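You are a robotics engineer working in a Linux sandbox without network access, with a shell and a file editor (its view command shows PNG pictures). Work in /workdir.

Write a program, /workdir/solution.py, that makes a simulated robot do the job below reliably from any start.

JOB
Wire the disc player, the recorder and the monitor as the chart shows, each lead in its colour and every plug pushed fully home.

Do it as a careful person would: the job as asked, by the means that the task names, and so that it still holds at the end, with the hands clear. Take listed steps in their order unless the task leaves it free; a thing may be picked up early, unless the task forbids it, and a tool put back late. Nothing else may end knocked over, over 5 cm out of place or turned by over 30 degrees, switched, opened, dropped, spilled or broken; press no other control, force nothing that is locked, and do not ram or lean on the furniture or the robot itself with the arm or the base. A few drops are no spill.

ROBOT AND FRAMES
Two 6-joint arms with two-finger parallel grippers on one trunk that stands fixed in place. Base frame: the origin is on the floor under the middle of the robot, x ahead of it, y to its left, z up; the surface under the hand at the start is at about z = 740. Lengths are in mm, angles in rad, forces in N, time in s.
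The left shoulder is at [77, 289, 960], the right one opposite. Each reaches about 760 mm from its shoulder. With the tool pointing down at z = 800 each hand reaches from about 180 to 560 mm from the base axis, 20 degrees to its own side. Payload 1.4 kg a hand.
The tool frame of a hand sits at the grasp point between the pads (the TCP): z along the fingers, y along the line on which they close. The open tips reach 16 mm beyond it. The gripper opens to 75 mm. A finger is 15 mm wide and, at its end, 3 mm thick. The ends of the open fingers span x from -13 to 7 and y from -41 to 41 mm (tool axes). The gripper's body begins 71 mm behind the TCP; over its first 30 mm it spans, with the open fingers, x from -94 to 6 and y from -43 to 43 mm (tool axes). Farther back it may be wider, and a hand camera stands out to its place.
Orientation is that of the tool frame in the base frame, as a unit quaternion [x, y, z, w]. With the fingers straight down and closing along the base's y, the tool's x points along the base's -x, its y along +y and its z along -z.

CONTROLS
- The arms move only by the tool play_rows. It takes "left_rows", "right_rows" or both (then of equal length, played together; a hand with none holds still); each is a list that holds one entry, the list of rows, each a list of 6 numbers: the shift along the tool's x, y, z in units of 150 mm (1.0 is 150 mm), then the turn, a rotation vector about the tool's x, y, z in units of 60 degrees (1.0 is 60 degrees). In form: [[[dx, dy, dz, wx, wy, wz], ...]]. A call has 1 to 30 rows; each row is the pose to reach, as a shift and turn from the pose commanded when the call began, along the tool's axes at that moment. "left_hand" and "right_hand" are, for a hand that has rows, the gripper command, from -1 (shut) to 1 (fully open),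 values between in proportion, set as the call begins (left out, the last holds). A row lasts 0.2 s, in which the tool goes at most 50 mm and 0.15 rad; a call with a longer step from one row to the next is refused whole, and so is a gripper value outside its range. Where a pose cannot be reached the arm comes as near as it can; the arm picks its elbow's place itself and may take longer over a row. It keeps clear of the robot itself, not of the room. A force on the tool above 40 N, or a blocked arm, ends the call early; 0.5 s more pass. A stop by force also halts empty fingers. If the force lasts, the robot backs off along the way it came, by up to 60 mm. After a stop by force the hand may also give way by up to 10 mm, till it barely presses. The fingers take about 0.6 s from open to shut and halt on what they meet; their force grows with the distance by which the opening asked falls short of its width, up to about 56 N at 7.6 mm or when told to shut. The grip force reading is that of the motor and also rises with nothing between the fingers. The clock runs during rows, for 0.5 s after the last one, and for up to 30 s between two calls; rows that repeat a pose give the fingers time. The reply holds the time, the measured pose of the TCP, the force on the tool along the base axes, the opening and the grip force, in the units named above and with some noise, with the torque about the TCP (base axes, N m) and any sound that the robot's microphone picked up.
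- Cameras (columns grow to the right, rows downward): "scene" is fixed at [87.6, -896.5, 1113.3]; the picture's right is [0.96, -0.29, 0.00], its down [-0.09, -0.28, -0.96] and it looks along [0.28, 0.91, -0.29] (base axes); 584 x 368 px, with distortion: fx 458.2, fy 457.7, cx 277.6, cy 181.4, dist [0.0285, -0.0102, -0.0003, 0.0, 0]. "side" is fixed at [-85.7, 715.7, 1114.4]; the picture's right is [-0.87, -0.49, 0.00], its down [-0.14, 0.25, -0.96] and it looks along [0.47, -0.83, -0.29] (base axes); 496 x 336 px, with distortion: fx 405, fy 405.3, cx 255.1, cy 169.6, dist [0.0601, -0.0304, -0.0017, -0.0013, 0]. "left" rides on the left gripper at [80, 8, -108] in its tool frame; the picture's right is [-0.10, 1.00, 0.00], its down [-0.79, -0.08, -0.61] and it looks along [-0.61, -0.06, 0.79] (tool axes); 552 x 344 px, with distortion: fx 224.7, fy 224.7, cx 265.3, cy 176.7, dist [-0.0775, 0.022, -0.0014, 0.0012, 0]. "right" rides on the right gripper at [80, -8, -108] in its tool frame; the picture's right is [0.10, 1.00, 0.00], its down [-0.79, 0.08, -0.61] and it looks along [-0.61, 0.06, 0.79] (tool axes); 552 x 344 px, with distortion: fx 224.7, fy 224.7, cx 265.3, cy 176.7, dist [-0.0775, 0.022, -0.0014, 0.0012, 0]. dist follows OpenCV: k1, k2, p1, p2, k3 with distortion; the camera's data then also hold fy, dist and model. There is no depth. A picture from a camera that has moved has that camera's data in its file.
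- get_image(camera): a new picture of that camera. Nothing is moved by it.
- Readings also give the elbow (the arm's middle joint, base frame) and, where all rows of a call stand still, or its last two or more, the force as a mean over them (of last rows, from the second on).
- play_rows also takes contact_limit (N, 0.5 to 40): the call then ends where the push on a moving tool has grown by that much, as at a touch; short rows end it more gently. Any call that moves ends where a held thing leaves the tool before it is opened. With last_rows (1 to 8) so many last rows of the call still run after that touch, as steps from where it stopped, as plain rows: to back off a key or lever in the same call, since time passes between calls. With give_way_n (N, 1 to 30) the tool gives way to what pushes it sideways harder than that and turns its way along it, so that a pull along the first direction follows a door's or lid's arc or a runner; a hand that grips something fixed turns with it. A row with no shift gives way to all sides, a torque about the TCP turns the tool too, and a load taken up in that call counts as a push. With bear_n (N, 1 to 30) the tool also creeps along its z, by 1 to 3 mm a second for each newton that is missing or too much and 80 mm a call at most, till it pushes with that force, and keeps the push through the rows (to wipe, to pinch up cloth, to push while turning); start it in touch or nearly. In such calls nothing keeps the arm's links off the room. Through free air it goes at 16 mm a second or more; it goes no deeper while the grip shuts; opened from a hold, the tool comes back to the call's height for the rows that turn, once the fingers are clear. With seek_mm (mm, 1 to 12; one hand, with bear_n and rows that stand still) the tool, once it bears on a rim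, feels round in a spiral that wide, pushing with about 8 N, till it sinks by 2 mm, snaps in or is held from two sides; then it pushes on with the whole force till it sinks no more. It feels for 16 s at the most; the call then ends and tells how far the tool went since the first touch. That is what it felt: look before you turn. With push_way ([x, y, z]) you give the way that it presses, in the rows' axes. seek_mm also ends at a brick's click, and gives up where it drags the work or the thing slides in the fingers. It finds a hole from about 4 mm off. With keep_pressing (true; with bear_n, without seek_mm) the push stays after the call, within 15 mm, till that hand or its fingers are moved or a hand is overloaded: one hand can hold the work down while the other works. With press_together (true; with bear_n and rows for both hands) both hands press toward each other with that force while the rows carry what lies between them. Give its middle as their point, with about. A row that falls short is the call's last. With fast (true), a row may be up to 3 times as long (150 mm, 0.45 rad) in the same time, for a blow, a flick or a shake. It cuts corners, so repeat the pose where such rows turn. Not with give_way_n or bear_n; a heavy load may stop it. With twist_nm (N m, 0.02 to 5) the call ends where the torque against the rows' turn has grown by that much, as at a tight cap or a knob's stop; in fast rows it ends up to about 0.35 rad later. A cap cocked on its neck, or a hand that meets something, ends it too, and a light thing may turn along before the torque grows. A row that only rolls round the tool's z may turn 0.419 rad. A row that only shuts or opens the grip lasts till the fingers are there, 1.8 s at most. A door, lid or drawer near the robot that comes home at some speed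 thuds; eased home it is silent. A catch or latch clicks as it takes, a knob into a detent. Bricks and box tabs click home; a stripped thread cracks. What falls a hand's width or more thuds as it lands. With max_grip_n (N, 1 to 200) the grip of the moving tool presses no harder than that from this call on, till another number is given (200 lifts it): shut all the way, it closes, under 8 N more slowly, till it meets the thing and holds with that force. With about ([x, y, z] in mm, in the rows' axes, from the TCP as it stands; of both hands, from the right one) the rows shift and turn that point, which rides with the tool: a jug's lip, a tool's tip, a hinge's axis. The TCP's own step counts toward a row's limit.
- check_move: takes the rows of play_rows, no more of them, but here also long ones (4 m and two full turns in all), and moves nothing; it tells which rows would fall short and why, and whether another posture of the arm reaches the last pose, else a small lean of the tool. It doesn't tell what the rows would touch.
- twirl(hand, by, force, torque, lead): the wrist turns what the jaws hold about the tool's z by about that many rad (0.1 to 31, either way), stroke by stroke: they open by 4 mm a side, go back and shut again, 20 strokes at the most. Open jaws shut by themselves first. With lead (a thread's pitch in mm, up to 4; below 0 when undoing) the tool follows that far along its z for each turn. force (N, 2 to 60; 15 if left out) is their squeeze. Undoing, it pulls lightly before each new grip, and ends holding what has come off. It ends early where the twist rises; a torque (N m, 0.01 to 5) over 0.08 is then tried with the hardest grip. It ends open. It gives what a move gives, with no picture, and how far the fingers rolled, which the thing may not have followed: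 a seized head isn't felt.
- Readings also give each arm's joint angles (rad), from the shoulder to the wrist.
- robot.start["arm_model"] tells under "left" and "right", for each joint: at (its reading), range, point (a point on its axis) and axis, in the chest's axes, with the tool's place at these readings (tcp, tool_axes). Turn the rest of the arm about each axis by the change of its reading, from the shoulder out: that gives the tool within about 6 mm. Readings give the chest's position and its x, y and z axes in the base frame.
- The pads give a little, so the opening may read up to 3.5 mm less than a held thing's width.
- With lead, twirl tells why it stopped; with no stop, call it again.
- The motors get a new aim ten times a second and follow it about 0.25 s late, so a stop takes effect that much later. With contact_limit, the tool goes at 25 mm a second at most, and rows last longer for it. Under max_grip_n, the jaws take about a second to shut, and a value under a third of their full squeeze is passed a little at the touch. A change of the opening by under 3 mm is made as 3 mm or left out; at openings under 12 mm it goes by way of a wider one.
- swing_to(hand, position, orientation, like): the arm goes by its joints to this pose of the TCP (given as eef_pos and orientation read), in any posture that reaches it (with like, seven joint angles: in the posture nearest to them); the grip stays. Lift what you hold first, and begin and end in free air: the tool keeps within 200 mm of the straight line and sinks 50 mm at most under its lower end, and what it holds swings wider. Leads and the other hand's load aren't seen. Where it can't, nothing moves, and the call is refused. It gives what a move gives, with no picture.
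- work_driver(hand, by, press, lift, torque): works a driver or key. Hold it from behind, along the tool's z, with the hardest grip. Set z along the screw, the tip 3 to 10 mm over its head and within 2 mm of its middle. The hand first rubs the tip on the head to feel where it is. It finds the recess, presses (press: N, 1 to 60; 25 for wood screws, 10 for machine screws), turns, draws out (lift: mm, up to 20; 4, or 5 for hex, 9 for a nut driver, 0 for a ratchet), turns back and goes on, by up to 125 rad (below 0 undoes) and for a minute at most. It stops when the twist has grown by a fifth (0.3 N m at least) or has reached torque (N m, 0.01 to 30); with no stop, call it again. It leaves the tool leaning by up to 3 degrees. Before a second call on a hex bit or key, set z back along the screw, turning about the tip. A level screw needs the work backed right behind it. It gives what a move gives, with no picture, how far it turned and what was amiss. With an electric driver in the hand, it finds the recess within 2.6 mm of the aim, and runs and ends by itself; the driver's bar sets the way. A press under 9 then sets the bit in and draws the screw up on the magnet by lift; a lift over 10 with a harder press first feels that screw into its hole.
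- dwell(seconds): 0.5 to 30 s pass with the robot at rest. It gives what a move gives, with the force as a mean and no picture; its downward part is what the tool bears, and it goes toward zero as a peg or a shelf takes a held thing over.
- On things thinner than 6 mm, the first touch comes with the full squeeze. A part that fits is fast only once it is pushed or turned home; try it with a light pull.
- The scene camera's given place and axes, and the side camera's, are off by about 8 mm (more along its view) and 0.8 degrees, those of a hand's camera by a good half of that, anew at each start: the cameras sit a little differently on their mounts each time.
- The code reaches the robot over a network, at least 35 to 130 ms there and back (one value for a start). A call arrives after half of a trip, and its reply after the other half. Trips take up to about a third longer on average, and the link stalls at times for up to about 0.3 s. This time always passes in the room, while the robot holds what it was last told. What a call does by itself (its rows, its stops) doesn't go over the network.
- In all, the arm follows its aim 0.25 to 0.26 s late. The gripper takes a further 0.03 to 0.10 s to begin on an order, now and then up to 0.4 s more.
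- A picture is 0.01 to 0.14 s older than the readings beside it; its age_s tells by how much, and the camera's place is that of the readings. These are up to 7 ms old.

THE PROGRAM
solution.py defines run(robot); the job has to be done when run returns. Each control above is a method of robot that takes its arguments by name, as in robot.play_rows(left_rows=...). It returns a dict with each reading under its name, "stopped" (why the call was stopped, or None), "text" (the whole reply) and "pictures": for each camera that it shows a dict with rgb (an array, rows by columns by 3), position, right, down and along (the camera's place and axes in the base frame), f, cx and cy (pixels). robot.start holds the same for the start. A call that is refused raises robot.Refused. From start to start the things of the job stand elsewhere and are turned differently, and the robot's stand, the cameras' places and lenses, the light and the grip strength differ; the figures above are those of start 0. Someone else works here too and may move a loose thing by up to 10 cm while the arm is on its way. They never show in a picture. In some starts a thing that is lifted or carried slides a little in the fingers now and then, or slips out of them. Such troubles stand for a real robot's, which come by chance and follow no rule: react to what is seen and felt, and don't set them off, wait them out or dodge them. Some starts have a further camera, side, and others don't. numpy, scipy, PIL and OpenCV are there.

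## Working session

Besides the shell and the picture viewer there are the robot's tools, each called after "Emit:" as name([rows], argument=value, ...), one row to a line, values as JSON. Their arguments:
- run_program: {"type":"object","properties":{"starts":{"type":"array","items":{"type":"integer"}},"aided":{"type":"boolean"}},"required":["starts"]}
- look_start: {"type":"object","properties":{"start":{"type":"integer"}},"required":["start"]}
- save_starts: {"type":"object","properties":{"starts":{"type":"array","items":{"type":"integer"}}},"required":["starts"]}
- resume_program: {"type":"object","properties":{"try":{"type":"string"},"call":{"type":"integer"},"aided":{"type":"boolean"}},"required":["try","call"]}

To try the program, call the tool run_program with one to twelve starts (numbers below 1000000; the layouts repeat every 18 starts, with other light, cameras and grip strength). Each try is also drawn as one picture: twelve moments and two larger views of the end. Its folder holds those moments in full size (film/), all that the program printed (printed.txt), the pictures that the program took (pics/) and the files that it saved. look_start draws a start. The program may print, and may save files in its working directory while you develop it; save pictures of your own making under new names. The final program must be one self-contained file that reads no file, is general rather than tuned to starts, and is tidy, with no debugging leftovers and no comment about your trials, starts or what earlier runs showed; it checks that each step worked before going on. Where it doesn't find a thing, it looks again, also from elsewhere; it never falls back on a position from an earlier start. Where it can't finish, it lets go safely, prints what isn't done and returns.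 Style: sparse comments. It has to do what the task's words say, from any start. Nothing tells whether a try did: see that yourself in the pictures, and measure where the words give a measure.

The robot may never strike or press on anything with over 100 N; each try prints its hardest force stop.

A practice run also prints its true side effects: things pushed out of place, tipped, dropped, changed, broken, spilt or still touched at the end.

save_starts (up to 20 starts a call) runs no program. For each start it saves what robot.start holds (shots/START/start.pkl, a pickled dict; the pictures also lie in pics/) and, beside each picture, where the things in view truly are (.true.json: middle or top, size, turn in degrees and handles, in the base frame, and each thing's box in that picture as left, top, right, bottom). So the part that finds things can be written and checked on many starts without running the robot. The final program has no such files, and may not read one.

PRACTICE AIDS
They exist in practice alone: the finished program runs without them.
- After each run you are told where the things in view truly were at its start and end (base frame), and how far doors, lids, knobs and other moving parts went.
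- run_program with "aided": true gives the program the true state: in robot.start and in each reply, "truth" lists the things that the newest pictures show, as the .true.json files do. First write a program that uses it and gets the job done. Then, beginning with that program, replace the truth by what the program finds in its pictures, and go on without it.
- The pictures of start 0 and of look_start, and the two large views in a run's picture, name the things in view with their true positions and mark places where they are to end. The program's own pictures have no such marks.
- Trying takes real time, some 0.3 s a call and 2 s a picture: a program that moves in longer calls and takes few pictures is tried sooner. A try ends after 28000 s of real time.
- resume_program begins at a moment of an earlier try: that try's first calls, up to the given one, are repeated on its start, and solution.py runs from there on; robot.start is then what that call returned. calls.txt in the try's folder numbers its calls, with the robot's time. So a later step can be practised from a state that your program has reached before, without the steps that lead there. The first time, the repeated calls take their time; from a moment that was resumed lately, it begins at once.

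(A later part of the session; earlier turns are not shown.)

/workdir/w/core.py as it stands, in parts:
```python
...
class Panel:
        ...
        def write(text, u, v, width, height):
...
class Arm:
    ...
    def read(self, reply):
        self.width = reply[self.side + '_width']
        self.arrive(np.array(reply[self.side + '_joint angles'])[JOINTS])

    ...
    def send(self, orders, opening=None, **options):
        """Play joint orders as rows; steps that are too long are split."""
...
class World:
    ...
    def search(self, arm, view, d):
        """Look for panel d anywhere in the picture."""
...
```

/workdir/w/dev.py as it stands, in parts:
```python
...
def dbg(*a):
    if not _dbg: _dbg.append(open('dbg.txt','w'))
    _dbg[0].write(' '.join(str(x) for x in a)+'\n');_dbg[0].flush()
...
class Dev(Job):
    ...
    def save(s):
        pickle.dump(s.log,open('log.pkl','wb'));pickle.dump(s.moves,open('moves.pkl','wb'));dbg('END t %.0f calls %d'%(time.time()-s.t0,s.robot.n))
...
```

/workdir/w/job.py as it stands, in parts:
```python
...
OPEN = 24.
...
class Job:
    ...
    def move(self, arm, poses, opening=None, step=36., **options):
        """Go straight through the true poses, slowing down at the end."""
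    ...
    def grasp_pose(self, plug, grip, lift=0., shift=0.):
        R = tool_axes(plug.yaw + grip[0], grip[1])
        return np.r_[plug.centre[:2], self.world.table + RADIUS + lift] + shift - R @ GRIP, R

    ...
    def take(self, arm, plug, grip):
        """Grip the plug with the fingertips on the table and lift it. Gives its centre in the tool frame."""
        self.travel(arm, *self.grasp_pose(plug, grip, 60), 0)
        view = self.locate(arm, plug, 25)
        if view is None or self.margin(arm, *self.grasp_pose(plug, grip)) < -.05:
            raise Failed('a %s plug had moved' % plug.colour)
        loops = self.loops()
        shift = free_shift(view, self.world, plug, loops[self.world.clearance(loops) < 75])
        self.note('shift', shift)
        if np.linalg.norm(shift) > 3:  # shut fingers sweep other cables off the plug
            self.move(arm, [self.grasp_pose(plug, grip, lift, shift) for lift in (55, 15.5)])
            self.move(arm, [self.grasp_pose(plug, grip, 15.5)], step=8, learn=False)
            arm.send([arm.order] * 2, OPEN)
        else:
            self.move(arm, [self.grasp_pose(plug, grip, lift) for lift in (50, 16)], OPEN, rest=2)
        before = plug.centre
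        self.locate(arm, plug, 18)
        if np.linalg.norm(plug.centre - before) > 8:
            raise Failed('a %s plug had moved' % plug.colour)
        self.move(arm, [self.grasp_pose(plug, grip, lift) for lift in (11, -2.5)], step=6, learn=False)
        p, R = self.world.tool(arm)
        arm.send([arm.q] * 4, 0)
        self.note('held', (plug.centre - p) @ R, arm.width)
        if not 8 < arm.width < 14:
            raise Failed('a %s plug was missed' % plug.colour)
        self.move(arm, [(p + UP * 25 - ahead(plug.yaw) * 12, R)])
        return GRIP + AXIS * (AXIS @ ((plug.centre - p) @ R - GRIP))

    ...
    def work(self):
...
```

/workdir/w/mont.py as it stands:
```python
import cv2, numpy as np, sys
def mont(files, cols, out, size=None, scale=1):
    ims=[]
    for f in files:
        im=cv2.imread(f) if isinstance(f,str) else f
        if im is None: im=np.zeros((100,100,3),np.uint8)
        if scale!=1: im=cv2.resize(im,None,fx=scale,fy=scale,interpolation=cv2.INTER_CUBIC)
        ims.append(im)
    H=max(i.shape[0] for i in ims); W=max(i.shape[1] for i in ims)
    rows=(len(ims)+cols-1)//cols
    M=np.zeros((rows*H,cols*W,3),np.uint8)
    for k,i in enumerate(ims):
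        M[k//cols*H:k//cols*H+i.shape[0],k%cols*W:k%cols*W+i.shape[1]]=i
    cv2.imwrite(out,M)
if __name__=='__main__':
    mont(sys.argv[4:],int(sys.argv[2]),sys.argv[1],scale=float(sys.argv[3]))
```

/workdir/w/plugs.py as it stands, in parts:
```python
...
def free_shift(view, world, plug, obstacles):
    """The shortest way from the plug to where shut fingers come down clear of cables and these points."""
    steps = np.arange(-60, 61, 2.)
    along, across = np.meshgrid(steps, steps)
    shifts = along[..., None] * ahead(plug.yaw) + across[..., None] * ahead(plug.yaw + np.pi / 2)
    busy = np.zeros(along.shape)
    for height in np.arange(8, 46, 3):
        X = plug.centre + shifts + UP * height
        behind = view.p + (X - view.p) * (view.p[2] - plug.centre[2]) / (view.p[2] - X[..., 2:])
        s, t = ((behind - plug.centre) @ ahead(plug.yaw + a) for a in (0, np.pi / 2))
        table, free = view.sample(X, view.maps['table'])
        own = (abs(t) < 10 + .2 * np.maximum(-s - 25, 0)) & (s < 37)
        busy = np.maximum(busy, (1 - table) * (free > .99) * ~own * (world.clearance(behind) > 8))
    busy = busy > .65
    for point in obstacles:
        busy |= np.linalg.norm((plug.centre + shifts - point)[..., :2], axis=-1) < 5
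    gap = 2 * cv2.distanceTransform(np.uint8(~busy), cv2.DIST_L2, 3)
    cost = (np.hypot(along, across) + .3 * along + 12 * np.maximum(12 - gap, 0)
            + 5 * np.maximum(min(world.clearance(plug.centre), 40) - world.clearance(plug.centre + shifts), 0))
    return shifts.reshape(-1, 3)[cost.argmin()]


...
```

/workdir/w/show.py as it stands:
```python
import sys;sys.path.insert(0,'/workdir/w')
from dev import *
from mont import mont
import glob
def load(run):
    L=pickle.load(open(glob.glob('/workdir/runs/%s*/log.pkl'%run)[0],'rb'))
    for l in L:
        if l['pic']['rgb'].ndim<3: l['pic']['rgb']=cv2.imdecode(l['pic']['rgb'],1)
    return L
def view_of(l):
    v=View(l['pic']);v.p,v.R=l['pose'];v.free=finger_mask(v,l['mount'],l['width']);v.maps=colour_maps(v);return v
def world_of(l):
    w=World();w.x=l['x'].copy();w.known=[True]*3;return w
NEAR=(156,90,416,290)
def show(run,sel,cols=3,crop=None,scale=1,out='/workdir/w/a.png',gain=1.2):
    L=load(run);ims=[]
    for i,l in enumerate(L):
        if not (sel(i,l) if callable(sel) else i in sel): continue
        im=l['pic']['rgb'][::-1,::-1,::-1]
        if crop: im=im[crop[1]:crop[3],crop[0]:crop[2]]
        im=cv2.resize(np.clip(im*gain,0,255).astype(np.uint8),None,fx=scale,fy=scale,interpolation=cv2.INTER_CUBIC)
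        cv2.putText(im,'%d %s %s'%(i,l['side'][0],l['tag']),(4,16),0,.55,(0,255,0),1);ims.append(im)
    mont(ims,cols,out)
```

View /workdir/w/a.png

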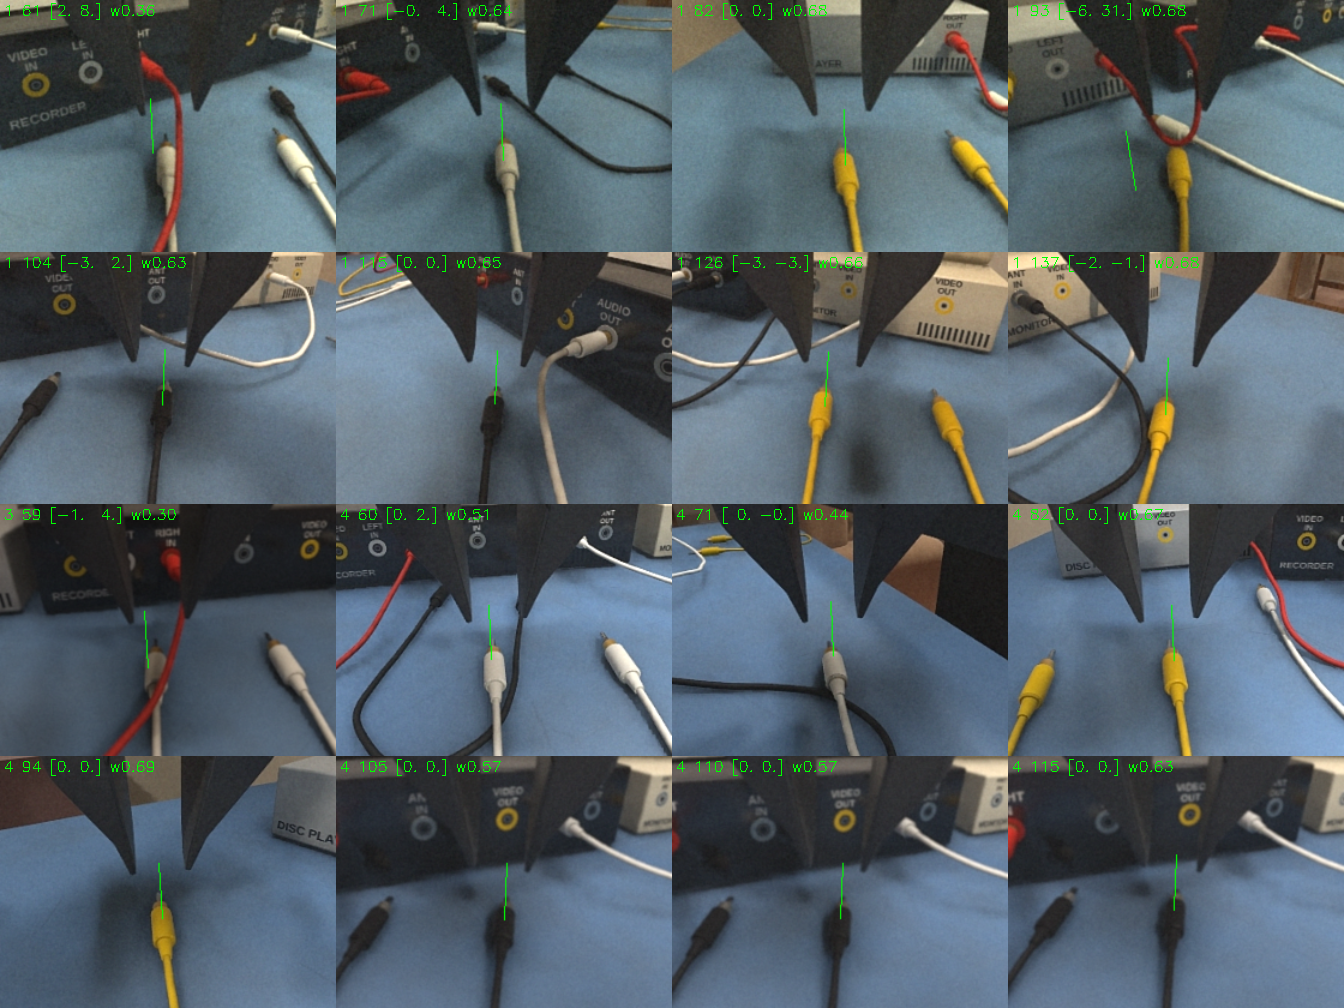

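```bash
cd /workdir/w; python - <<'E'
s=open('plugs.py').read()
s=s.replace("gap = 2 * cv2.distanceTransform(np.uint8(~busy), cv2.DIST_L2, 3)","gap = 2 * np.minimum(cv2.distanceTransform(np.uint8(~busy), cv2.DIST_L2, 3), 50)")
open('plugs.py','w').write(s)
s=open('job.py').read()
old=s[s.index("        if np.linalg.norm(shift) > 3:"):s.index("        before = plug.centre")]
new='''        self.move(arm, [self.grasp_pose(plug, grip, lift, shift) for lift in (52, 16)])
        if np.linalg.norm(shift) > 3:  # shut fingers sweep other cables off the plug
            self.move(arm, [self.grasp_pose(plug, grip, 16)], step=8, learn=False)
        arm.send([arm.order] * 2, OPEN)
'''
s=s.replace(old,new);open('job.py','w').write(s)
E
cat > /workdir/solution.py <<'E'
import sys; sys.path.insert(0,'/workdir/w')
from dev import *
def run(robot):
    c=Dev(robot)
    try: c.work()
    finally: c.save()
E
cp /workdir/solution.py /workdir/w/stub.py
cat > rep.py <<'E'
import sys,re,glob
for d in sorted(glob.glob('/workdir/runs/%s*'%sys.argv[1])):
    try: t=open(d+'/dbg.txt').read()
    except: continue
    ok=len(re.findall('RESULT.*heard',t));print('=====',d.split('/')[-1],'heard',ok,re.findall('END.*',t),'max F',re.findall(r'push (\S+) .*SNAP\n.*push.*SNAP',t))
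    for l in t.split('\n'):
        if re.search('FAILED|PUT OFF|SILENT|sideways|stopped in|thud|empty \[\(.*XX|next.* None ',l): print('  ',l[:150])
E
```

```text
(no output)
```

Emit:
run_program(starts=[3,10], aided=true)

```text
start 3: the program ran to its end; ended at 743 s after 478 calls; force stops 0; side effects: none; picture: runs/024_start3/film.png
truly, at the start (base frame, mm): yellow lead middle [323.0, 314.0, 743.0]; yellow plug middle [433.0, 338.0, 746.0], turned -99.0 degrees; yellow plug middle [421.0, 259.0, 746.0], turned -99.0 degrees; white lead middle [309.0, 34.0, 743.0]; white plug middle [414.0, 64.0, 746.0], turned -96.0 degrees; white plug middle [407.0, -15.0, 746.0], turned -95.0 degrees; red lead middle [265.0, 132.0, 744.0]; red plug middle [376.0, 112.0, 746.0], turned -121.0 degrees; red plug middle [333.0, 45.0, 747.0], turned -121.0 degrees; black lead middle [281.0, -59.0, 743.0]; black plug middle [388.0, -65.0, 746.0], turned -115.0 degrees; black plug middle [354.0, -137.0, 746.0], turned -115.0 degrees; yellow lead middle [267.0, -389.0, 743.0]; yellow plug middle [369.0, -340.0, 746.0], turned -85.0 degrees; yellow plug middle [375.0, -420.0, 746.0], turned -85.0 degrees; white lead middle [343.0, -197.0, 743.0]
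truly, at the end (base frame, mm): yellow lead middle [400.0, 209.0, 763.0]; yellow plug middle [494.0, 290.0, 785.0], turned -91.0 degrees; yellow plug middle [498.0, 125.0, 785.0], turned -92.0 degrees; white lead middle [404.0, 162.0, 765.0]; white plug middle [493.0, 250.0, 785.0], turned -91.0 degrees; white plug middle [497.0, 85.0, 785.0], turned -92.0 degrees; red lead middle [402.0, 139.0, 762.0]; red plug middle [492.0, 210.0, 785.0], turned -91.0 degrees; red plug middle [496.0, 45.0, 785.0], turned -92.0 degrees; black lead middle [390.0, -221.0, 763.0]; black plug middle [486.0, -170.0, 785.0], turned -92.0 degrees; black plug middle [484.0, -275.0, 785.0], turned -90.0 degrees; yellow lead middle [404.0, -198.0, 771.0]; yellow plug middle [491.0, -85.0, 785.0], turned -92.0 degrees; yellow plug middle [486.0, -317.0, 785.0], turned -91.0 degrees; white lead middle [410.0, -239.0, 767.0]
open [[], [], [], [], [], []]

start 10: the program ran to its end; ended at 635 s after 382 calls; force stops 0; side effects: none; picture: runs/024_start10/film.png
truly, at the start (base frame, mm): yellow lead middle [241.0, 248.0, 741.0]; yellow plug middle [345.0, 292.0, 746.0], turned -88.0 degrees; yellow plug middle [348.0, 213.0, 747.0], turned -88.0 degrees; white lead middle [360.0, 121.0, 743.0]; white plug middle [469.0, 122.0, 746.0], turned -111.0 degrees; white plug middle [441.0, 47.0, 746.0], turned -111.0 degrees; red lead middle [378.0, 257.0, 743.0]; red plug middle [492.0, 292.0, 746.0], turned -124.0 degrees; red plug middle [446.0, 226.0, 746.0], turned -124.0 degrees; black lead middle [365.0, -80.0, 747.0]; black plug middle [436.0, -1.0, 746.0], turned -66.0 degrees; black plug middle [469.0, -74.0, 746.0], turned -66.0 degrees; yellow lead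 middle [369.0, -359.0, 743.0]; yellow plug middle [449.0, -281.0, 746.0], turned -67.0 degrees; yellow plug middle [481.0, -354.0, 746.0], turned -67.0 degrees; white lead middle [277.0, -116.0, 743.0]
truly, at the end (base frame, mm): yellow lead middle [441.0, 254.0, 763.0]; yellow plug middle [536.0, 340.0, 785.0], turned -90.0 degrees; yellow plug middle [536.0, 170.0, 785.0], turned -90.0 degrees; white lead middle [444.0, 216.0, 767.0]; white plug middle [536.0, 300.0, 785.0], turned -90.0 degrees; white plug middle [536.0, 130.0, 785.0], turned -90.0 degrees; red lead middle [480.0, 215.0, 750.0]; red plug middle [516.0, 352.0, 747.0], turned -60.0 degrees; red plug middle [539.0, 136.0, 747.0], turned -178.0 degrees; black lead middle [468.0, -209.0, 779.0]; black plug middle [534.0, -125.0, 785.0], turned -90.0 degrees; black plug middle [521.0, -234.0, 785.0], turned -90.0 degrees; yellow lead middle [447.0, -154.0, 767.0]; yellow plug middle [536.0, -40.0, 785.0], turned -90.0 degrees; yellow plug middle [523.0, -275.0, 785.0], turned -91.0 degrees; white lead middle [451.0, -197.0, 771.0]
Put off: a red plug lies out of reach
Trying again: a black plug had moved
Put off: a red plug lies out of reach
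open [[], [(0, 'RIGHT OUT'), (1, 'RIGHT IN')], [], [], [], []]
```

```bash
cd /workdir/w; python rep.py 024; grep -v "push\|SNAP\|TEXT" ../runs/024_start3/dbg.txt | grep "====\|next\|RESULT\|tip\|shift\|empty\|order" | cut -c1-130
```

```text
===== 024_start10 heard 10 ['END t 763 calls 382'] max F ['18', '18', '18', '16', '18', '22', '12', '14', '12', '16']
   [50 #17] sideways 2.8380464702887584
   [82 #23] sideways 3.3710574603626697
   [98 #27] PUT OFF a red plug lies out of reach
   [123 #33] sideways 1.828414789056163
   [167 #42] FAILED a black plug had moved
   [197 #49] sideways 2.229444206992572
   [371 #88] PUT OFF a red plug lies out of reach
===== 024_start3 heard 12 ['END t 1004 calls 478'] max F ['12', '12', '22', '20', '22', '20', '12', '12', '18', '16', '12', '18']
   [106 #30] sideways 7.565001298416406
   [120 #33] sideways 4.082597249936447
   [134 #36] sideways 9.71304135146493
   [150 #40] sideways 2.898268659948362
   [248 #59] sideways 0.8582604431601291
   [283 #65] sideways 6.758844993933256
   [297 #68] sideways 0.8289310680138289
   [325 #74] sideways 8.373706614714822
   [341 #78] sideways 0.394991225096075
   [371 #84] sideways 2.9246417604835413
   [402 #90] sideways 2.8302952954318963
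[26 #11] order [('red', 0), ('white', 1), ('yellow', 0), ('white', 0), ('black', 1), ('yellow', 1)] 1.160287034114987
[26 #11] ==== lead red ((0, 'RIGHT OUT'), (1, 'RIGHT IN')) t 64
[28 #12] next <red 337 37 -35° w3.19> (1, 'RIGHT IN') left (0, np.float64(0.4886921905584123))
[30 #13] shift [-1.7  1.1  0. ]
[40 #15] tip -0.25
[51 #17] RESULT (1, 'RIGHT IN') heard stall 8.2 end [12.3 -0.9  0.4]
[55 #18] next <red 416 118 24° w2.78> (0, 'RIGHT OUT') left (0, np.float64(0.4886921905584123))
[57 #19] shift [0. 0. 0.]
[67 #21] tip -1.75
[78 #23] RESULT (0, 'RIGHT OUT') heard stall 8.6 end [13.4  0.8 -0.8]
[80 #23] ==== lead white ((1, 'AUDIO OUT'), (2, 'AUDIO IN')) t 164
[85 #25] next <white 444 -202 -16° w1.22> (1, 'AUDIO OUT') right (0, np.float64(0.4886921905584123))
[87 #26] shift [0. 0. 0.]
[96 #28] tip 1.5
[110 #31] tip 1.0
[124 #34] tip 1.25
[138 #37] tip 1.0
[158 #40] RESULT (1, 'AUDIO OUT') heard stall 1.5 end [12.  -0.8 -3.5]
[164 #42] next <white 419 -273 -28° w0.96> (2, 'AUDIO IN') right (0, np.float64(0.4886921905584123))
[166 #43] shift [0. 0. 0.]
[176 #45] tip 0.25
[191 #47] RESULT (2, 'AUDIO IN') heard stall 10.2 end [18.1 -0.8  0.2]
[193 #47] ==== lead yellow ((0, 'VIDEO OUT'), (1, 'VIDEO IN')) t 373
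[195 #48] next <yellow 440 242 -12° w1.46> (1, 'VIDEO IN') left (0, np.float64(0.4886921905584123))
[197 #49] shift [0. 0. 0.]
[207 #51] tip -1.25
[223 #53] RESULT (1, 'VIDEO IN') heard stall 8.3 end [26.   4.5 -0.1]
[227 #54] next <yellow 425 273 44° w1.91> (0, 'VIDEO OUT') left (0, np.float64(0.4886921905584123))
[229 #55] shift [0. 0. 0.]
[238 #57] tip -0.75
[255 #59] RESULT (0, 'VIDEO OUT') heard stall 3.3 end [12.7  0.4 -0.4]
[257 #59] ==== lead white ((0, 'LEFT OUT'), (1, 'LEFT IN')) t 504
[259 #60] next <white 419 47 -9° w2.18> (0, 'LEFT OUT') left (0, np.float64(0.4886921905584123))
[261 #61] shift [-2.1 10.6  0. ]
[273 #63] tip 0.75
[287 #66] tip 0.75
[300 #68] RESULT (0, 'LEFT OUT') heard stall 4.1 end [ 9.8 -1.7 -1.5]
[304 #69] next <white 436 -4 -63° w1.99> (1, 'LEFT IN') left (0, np.float64(0.4886921905584123))
[306 #70] shift [0. 0. 0.]
[315 #72] tip 1.0
[329 #75] tip 1.0
[344 #78] RESULT (1, 'LEFT IN') heard stall 5.1 end [10.4  0.6 -1.6]
[346 #78] ==== lead black ((1, 'ANT OUT'), (2, 'ANT IN')) t 736
[349 #79] next <black 353 -150 -27° w2.46> (2, 'ANT IN') right (0, np.float64(0.4886921905584123))
[351 #80] shift [0. 0. 0.]
[361 #82] tip None
[377 #84] RESULT (2, 'ANT IN') heard stall 1.3 end [ 7.6 -0.4 -0.4]
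[381 #85] next <black 386 -116 54° w2.07> (1, 'ANT OUT') right (0, np.float64(0.4886921905584123))
[383 #86] shift [0. 0. 0.]
[392 #88] tip 1.75
[407 #90] RESULT (1, 'ANT OUT') heard stall 2.5 end [ 8.8 -0.7  0.9]
[409 #90] ==== lead yellow ((1, 'VIDEO OUT'), (2, 'VIDEO IN')) t 861
[411 #91] next <yellow 353 -351 2° w1.80> (1, 'VIDEO OUT') right (0, np.float64(0.4886921905584123))
[413 #92] shift [0. 0. 0.]
[425 #94] tip 0.75
[436 #96] RESULT (1, 'VIDEO OUT') heard stall 8.8 end [14.  -1.2  1.4]
[440 #97] next <yellow 339 -296 -78° w1.64> (2, 'VIDEO IN') right (0, np.float64(0.4886921905584123))
[442 #98] shift [0. 0. 0.]
[451 #100] tip None
[465 #102] RESULT (2, 'VIDEO IN') heard stall 6.9 end [13.7  0.1  0.3]
[469 #103] empty [(1, 145), (2, 136.5)]
[471 #104] empty [(2, 136.5)]
[474 #105] empty []
[476 #106] empty [(1, 145)]
[478 #107] empty [(1, 145)]/workdir/w/rep.py:7: SyntaxWarning: invalid escape sequence '\['
  if re.search('FAILED|PUT OFF|SILENT|sideways|stopped in|thud|empty \[\(.*XX|next.* None ',l): print('  ',l[:150])
```

View /workdir/runs/024_start3/film.png

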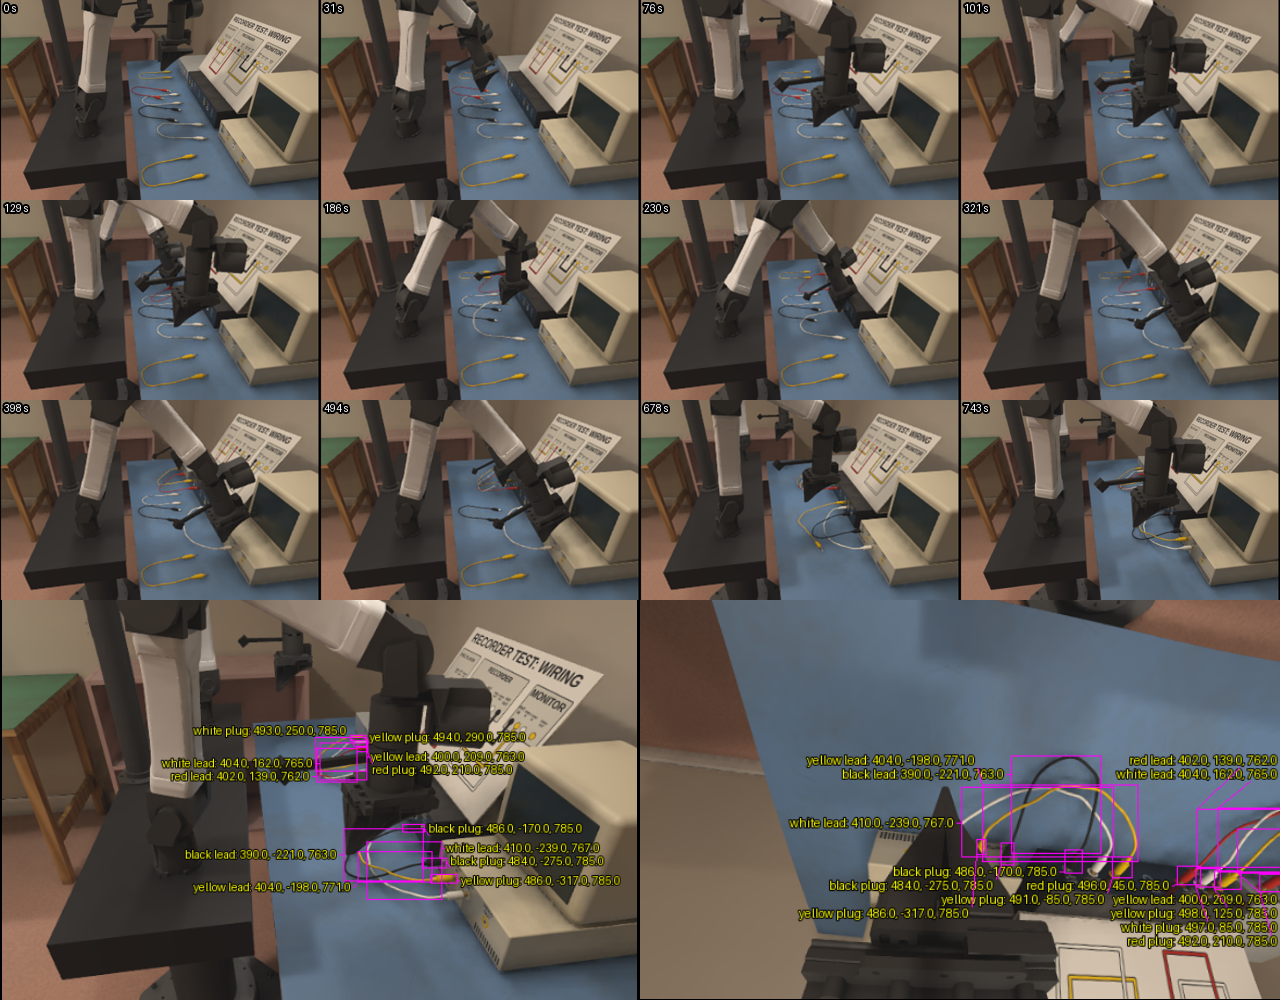

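```bash
cd /workdir/w; sed -i 's/|empty \\\[\\(.\*XX//' rep.py; awk '/^\[(9[6-9]|1[0-5][0-9]|2[01][0-9]|22[0-3]|27[3-9]|28[0-9]|29[0-9]|300|31[5-9]|32[0-9]|33[0-9]|34[0-4]) /' ../runs/024_start3/dbg.txt | cut -c1-110 | sed 's/#[0-9]*\]//' | paste - - | column -t -s$'\t' | cut -c1-170; grep held ../runs/024_start3/dbg.txt | cut -d' ' -f1,3- | paste - - -
```

```text
[35 held [-1.7 -0.8 12. ] 12.0	[62 held [ 0.6 -0.9 11.3] 11.7	[92 held [ 1.3  1.1 11.8] 12.0
[171 held [-0.7  1.1 12.7] 11.7	[202 held [ 2.4 -0.4  9.9] 12.0	[234 held [ 0.1 -1.9 11.7] 11.7
[267 held [ 1.7 -5.3 10.6] 12.0	[311 held [ 1.6  0.2 11.6] 11.7	[356 held [ 1.1  1.5 12. ] 12.0
[388 held [ 0.2 -0.  12.4] 11.7	[418 held [-4.4 -1.2 13.2] 12.0	[447 held [-0.2 -0.2 11.7] 11.7bash: column: command not found
```

```bash
cd /workdir/w; grep -v "push\|SNAP\|TEXT" ../runs/024_start10/dbg.txt | grep "====\|next\|RESULT\|shift\|order\|refind\|seen" | cut -c1-190 | head -24; python -c "
from show import *
show('024_start10',[9,10,12,13,19,25,26,27],cols=2,crop=(0,60,552,344),scale=1.2)"
```

```text
[25 #11] order [('yellow', 0), ('red', 0), ('white', 0), ('black', 1), ('yellow', 1), ('white', 1)] 1.582503355601638
[25 #11] ==== lead yellow ((0, 'VIDEO OUT'), (1, 'VIDEO IN')) t 59
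[27 #12] refind [<yellow 360 190 -3° w0.79>, <yellow 363 270 -2° w0.69>] [0 1 2 3]
[27 #12] next <yellow 360 190 -3° w2.70> (1, 'VIDEO IN') left (0, np.float64(0.4886921905584123))
[29 #13] seen [<yellow 362 191 -3° w0.68>]
[29 #13] shift [ 1.8 -4.1  0. ]
[33 #14] seen [<yellow 362 191 -3° w0.52>]
[56 #17] RESULT (1, 'VIDEO IN') heard stall 3.0 end [11.7  0.1  1.1]
[60 #18] refind [<yellow 380 279 71° w0.58>] [0 1 2]
[60 #18] next <yellow 380 279 71° w2.37> (0, 'VIDEO OUT') left (0, np.float64(0.4886921905584123))
[62 #19] seen [<yellow 377 269 69° w0.71>]
[62 #19] shift [0. 0. 0.]
[65 #20] seen [<yellow 378 273 70° w0.51>]
[88 #23] RESULT (0, 'VIDEO OUT') heard stall 3.5 end [10.3  0.4  1.6]
[90 #23] ==== lead red ((0, 'RIGHT OUT'), (1, 'RIGHT IN')) t 220
[92 #24] refind [<red 541 316 23° w0.33>, <red 548 132 94° w0.13>] [1 0]
[94 #25] refind [<red 541 316 23° w0.33>, <red 548 132 94° w0.26>, <red 563 94 165° w0.17>] [1 0]
[96 #26] refind [<red 538 315 25° w0.86>, <red 548 132 94° w0.26>, <red 563 94 165° w0.17>] [1 0]
[98 #27] refind [<red 538 315 25° w1.36>, <red 548 132 94° w0.26>, <red 563 94 165° w0.17>] [1 0]
[98 #27] ==== lead white ((0, 'LEFT OUT'), (1, 'LEFT IN')) t 231
[100 #28] refind [<white 440 23 -23° w0.70>, <white 474 95 -24° w0.68>, <white 354 -61 16° w0.28>, <white 375 -138 18° w0.28>] [0 1 2 3]
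[100 #28] next <white 474 95 -24° w1.38> (0, 'LEFT OUT') left (0, np.float64(0.4886921905584123))
[102 #29] seen [<white 474 94 -25° w0.65>]
[102 #29] shift [0. 0. 0.]
```

View /workdir/w/a.png

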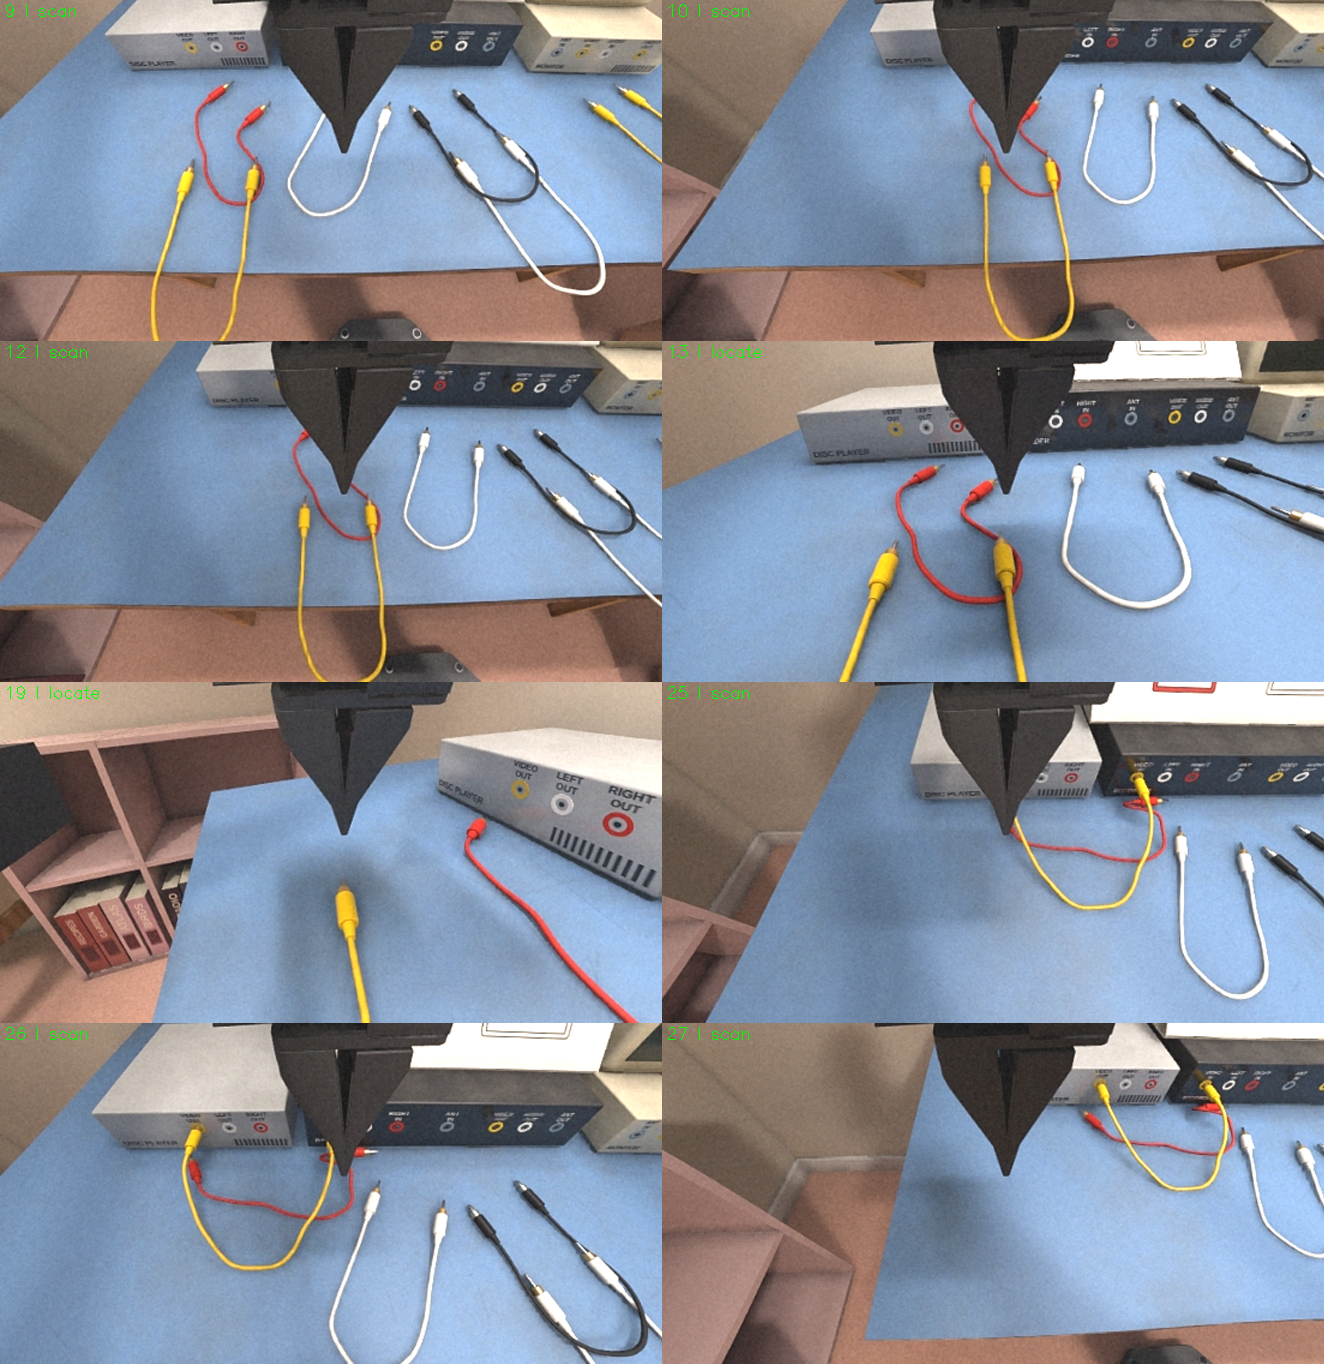

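```bash
cd /workdir/w; awk '/^\[(9[6-9]|1[0-5][0-9]|21[0-9]|22[0-3]|27[3-9]|28[0-9]|29[0-9]|300|31[5-9]|32[0-9]|33[0-9]|34[0-4]) /' ../runs/024_start3/dbg.txt | cut -c1-90 | sed 's/ *#[0-9]*\]//' | paste - - - | cut -c1-200; python -c "
from show import *
L=load('024_start3')
for i in (30,33,36,39,40,65,68,74,78):
    l=L[i];w=world_of(l);p=l['tool'][0]
    T=[t for t in l['truth'] if t['name']=='white plug'];t=min(T,key=lambda t:np.linalg.norm(t['centre']-p))
    print(i,l['tag'],t['centre'],t['yaw']+90,t['tilt'],t['foot_top_z'],'tool',p+l['tool'][1]@GRIP)
show('024_start3',[28,30,33,36,39,63,65,68,72,74,78,53],cols=4,crop=(196,120,376,290),scale=2)"
```

```text
[96 tip 1.5	[100 offset [-10.6  -2.   -1. ]	[102 push 3 0.0 [-1.3 -2.2  1.1] 
[103 push 6 0.0 [-1.6 -2.7  1.4] 	[104 push 9 0.0 [-1.3 -2.2  2.7] 	[106 sideways 7.565001298416406
[110 tip 1.0	[114 offset [-10.2  -2.1  -1. ]	[116 push 3 0.0 [ 0.5 -1.7 -1.2] 
[117 push 6 0.0 [ 1.1 -2.2 -0.4] 	[118 push 9 0.0 [ 5.1 -2.8  0.4] 	[120 sideways 4.082597249936447
[124 tip 1.25	[128 offset [-9.9 -0.   0.5]	[130 push 3 0.0 [-2.  -1.8 -1.5] 
[131 push 6 0.0 [-2.4 -1.8 -1.1] 	[132 push 9 0.0 [-3.1 -2.4 -1.1] 	[134 sideways 9.71304135146493
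[138 tip 1.0	[142 offset [-10.7   3.3  -0.4]	[144 offset [-7.5 -1.2  1.7]
[146 push 3 0.0 [-1.6 -1.9 -1.9] 	[147 push 6 0.0 [ 0.4 -1.8 -3. ] 	[148 push 9 0.0 [ 1.5 -2.3 -2.3] 
[150 sideways 2.898268659948362	[151 push 12 0 [ 5.6 -3.  -2. ] 	[152 push 14 1.5 [ 5.5 -3.3 -1.7] 
[153 push 16 3.5 [ 5.8 -3.9 -1.9] 	[154 push 18 5.5 [ 5.5 -3.7 -2.2] 	[155 push 20 7.5 [ 5.2 -3.7 -2.4] 
[156 push 22 9.5 [ 9.  -4.2 -2. ] SNAP	[157 push 24 11.5 [ 8.8 -4.  -1.8] SNAP	[158 RESULT (1, 'AUDIO OUT') heard stall 1.5 end [12.  -0.8 -3.5]
[211 offset [-9.7 -0.3  0.2]	[213 push 3 0.0 [ 2.9 -0.4 -0.1] 	[214 push 6 0.0 [ 6.9 -1.5 -0.1] 
[215 push 9 0.0 [ 8.3 -1.4  0. ] 	[216 push 12 0 [ 9.6 -1.4  0.2] 	[217 push 14 1.5 [ 9.5 -1.6  0.3] 
[218 push 16 3.5 [10.9 -2.   0.3] 	[219 push 18 5.5 [10.3 -2.   0.3] 	[220 push 20 7.5 [10.4 -2.3  0.1] 
[221 push 22 9.5 [17.6  0.1  0.5] SNAP	[222 push 24 11.5 [23.1  2.2  1. ] SNAP	[223 RESULT (1, 'VIDEO IN') heard stall 8.3 end [26.   4.5 -0.1]
[273 tip 0.75	[277 offset [-11.5  -1.3  -2.2]	[279 push 3 0.0 [-4.7 -0.8 -3.6] 
[280 push 6 0.0 [-4.6 -0.3 -3.2] 	[281 push 9 0.0 [-4.6 -0.7 -2.4] 	[283 sideways 6.758844993933256
[287 tip 0.75	[291 offset [-9.9 -0.7 -0.6]	[293 push 3 0.0 [-1.5 -0.6 -1.1] 
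[294 push 6 0.0 [-0.3 -0.5 -0.7] 	[295 push 9 0.0 [ 4.1 -1.   0.3] 	[297 sideways 0.8289310680138289
[298 push 12 1.5 [ 9.5 -2.1 -0.2] SNAP	[299 push 14 3.5 [ 9.6 -1.9  0.5] SNAP	[300 RESULT (0, 'LEFT OUT') heard stall 4.1 end [ 9.8 -1.7 -1.5]
[315 tip 1.0	[319 offset [-12.4   1.4  -2.1]	[321 push 3 0.0 [-3.7 -0.5 -3.3] 
[322 push 6 0.0 [-3.6 -1.1 -2.5] 	[323 push 9 0.0 [-4.3 -1.2 -3.2] 	[325 sideways 8.373706614714822
[329 tip 1.0	[333 offset [-12.9   1.7  -3.1]	[335 offset [-10.7   1.1  -1.6]
[337 push 3 0.0 [-0.  -0.4 -0.5] 	[338 push 6 0.0 [ 1.2 -0.4 -0.2] 	[339 push 9 0.0 [ 5.1 -0.4 -0.5] 
[341    move left [494.3  73.4 796.5] err [ 0.3 -7.2 -0.1]	[341 sideways 0.394991225096075	[342 push 12 0 [10.1 -1.2 -0.1] SNAP
[343 push 14 1.5 [ 9.7 -1.1  0.1] SNAP	[344 RESULT (1, 'LEFT IN') heard stall 5.1 end [10.4  0.6 -1.6]	
30 line_up [407.0, -15.0, 746.0] -5.0 90 [740.0, 753.0] tool [ 458.9 -152.6  782.2]
33 line_up [407.0, -15.0, 746.0] -5.0 90 [740.0, 753.0] tool [ 459.7 -152.7  785.6]
36 line_up [407.0, -15.0, 746.0] -5.0 90 [740.0, 753.0] tool [ 460.2 -150.6  780.6]
39 line_up [407.0, -15.0, 746.0] -5.0 90 [740.0, 753.0] tool [ 459.9 -147.   789. ]
40 line_up [407.0, -15.0, 746.0] -5.0 90 [740.0, 753.0] tool [ 462.9 -151.6  791.1]
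65 line_up [472.0, 249.0, 781.0] -1.0 89 [774.0, 789.0] tool [486.8 228.8 782.1]
68 line_up [474.0, 250.0, 786.0] -1.0 90 [779.0, 793.0] tool [488.3 229.8 786.4]
74 line_up [475.0, 87.0, 781.0] -2.0 89 [773.0, 790.0] tool [482.2  66.7 782.2]
78 line_up [477.0, 87.0, 785.0] -2.0 89 [777.0, 793.0] tool [483.9  66.5 785.5]
```

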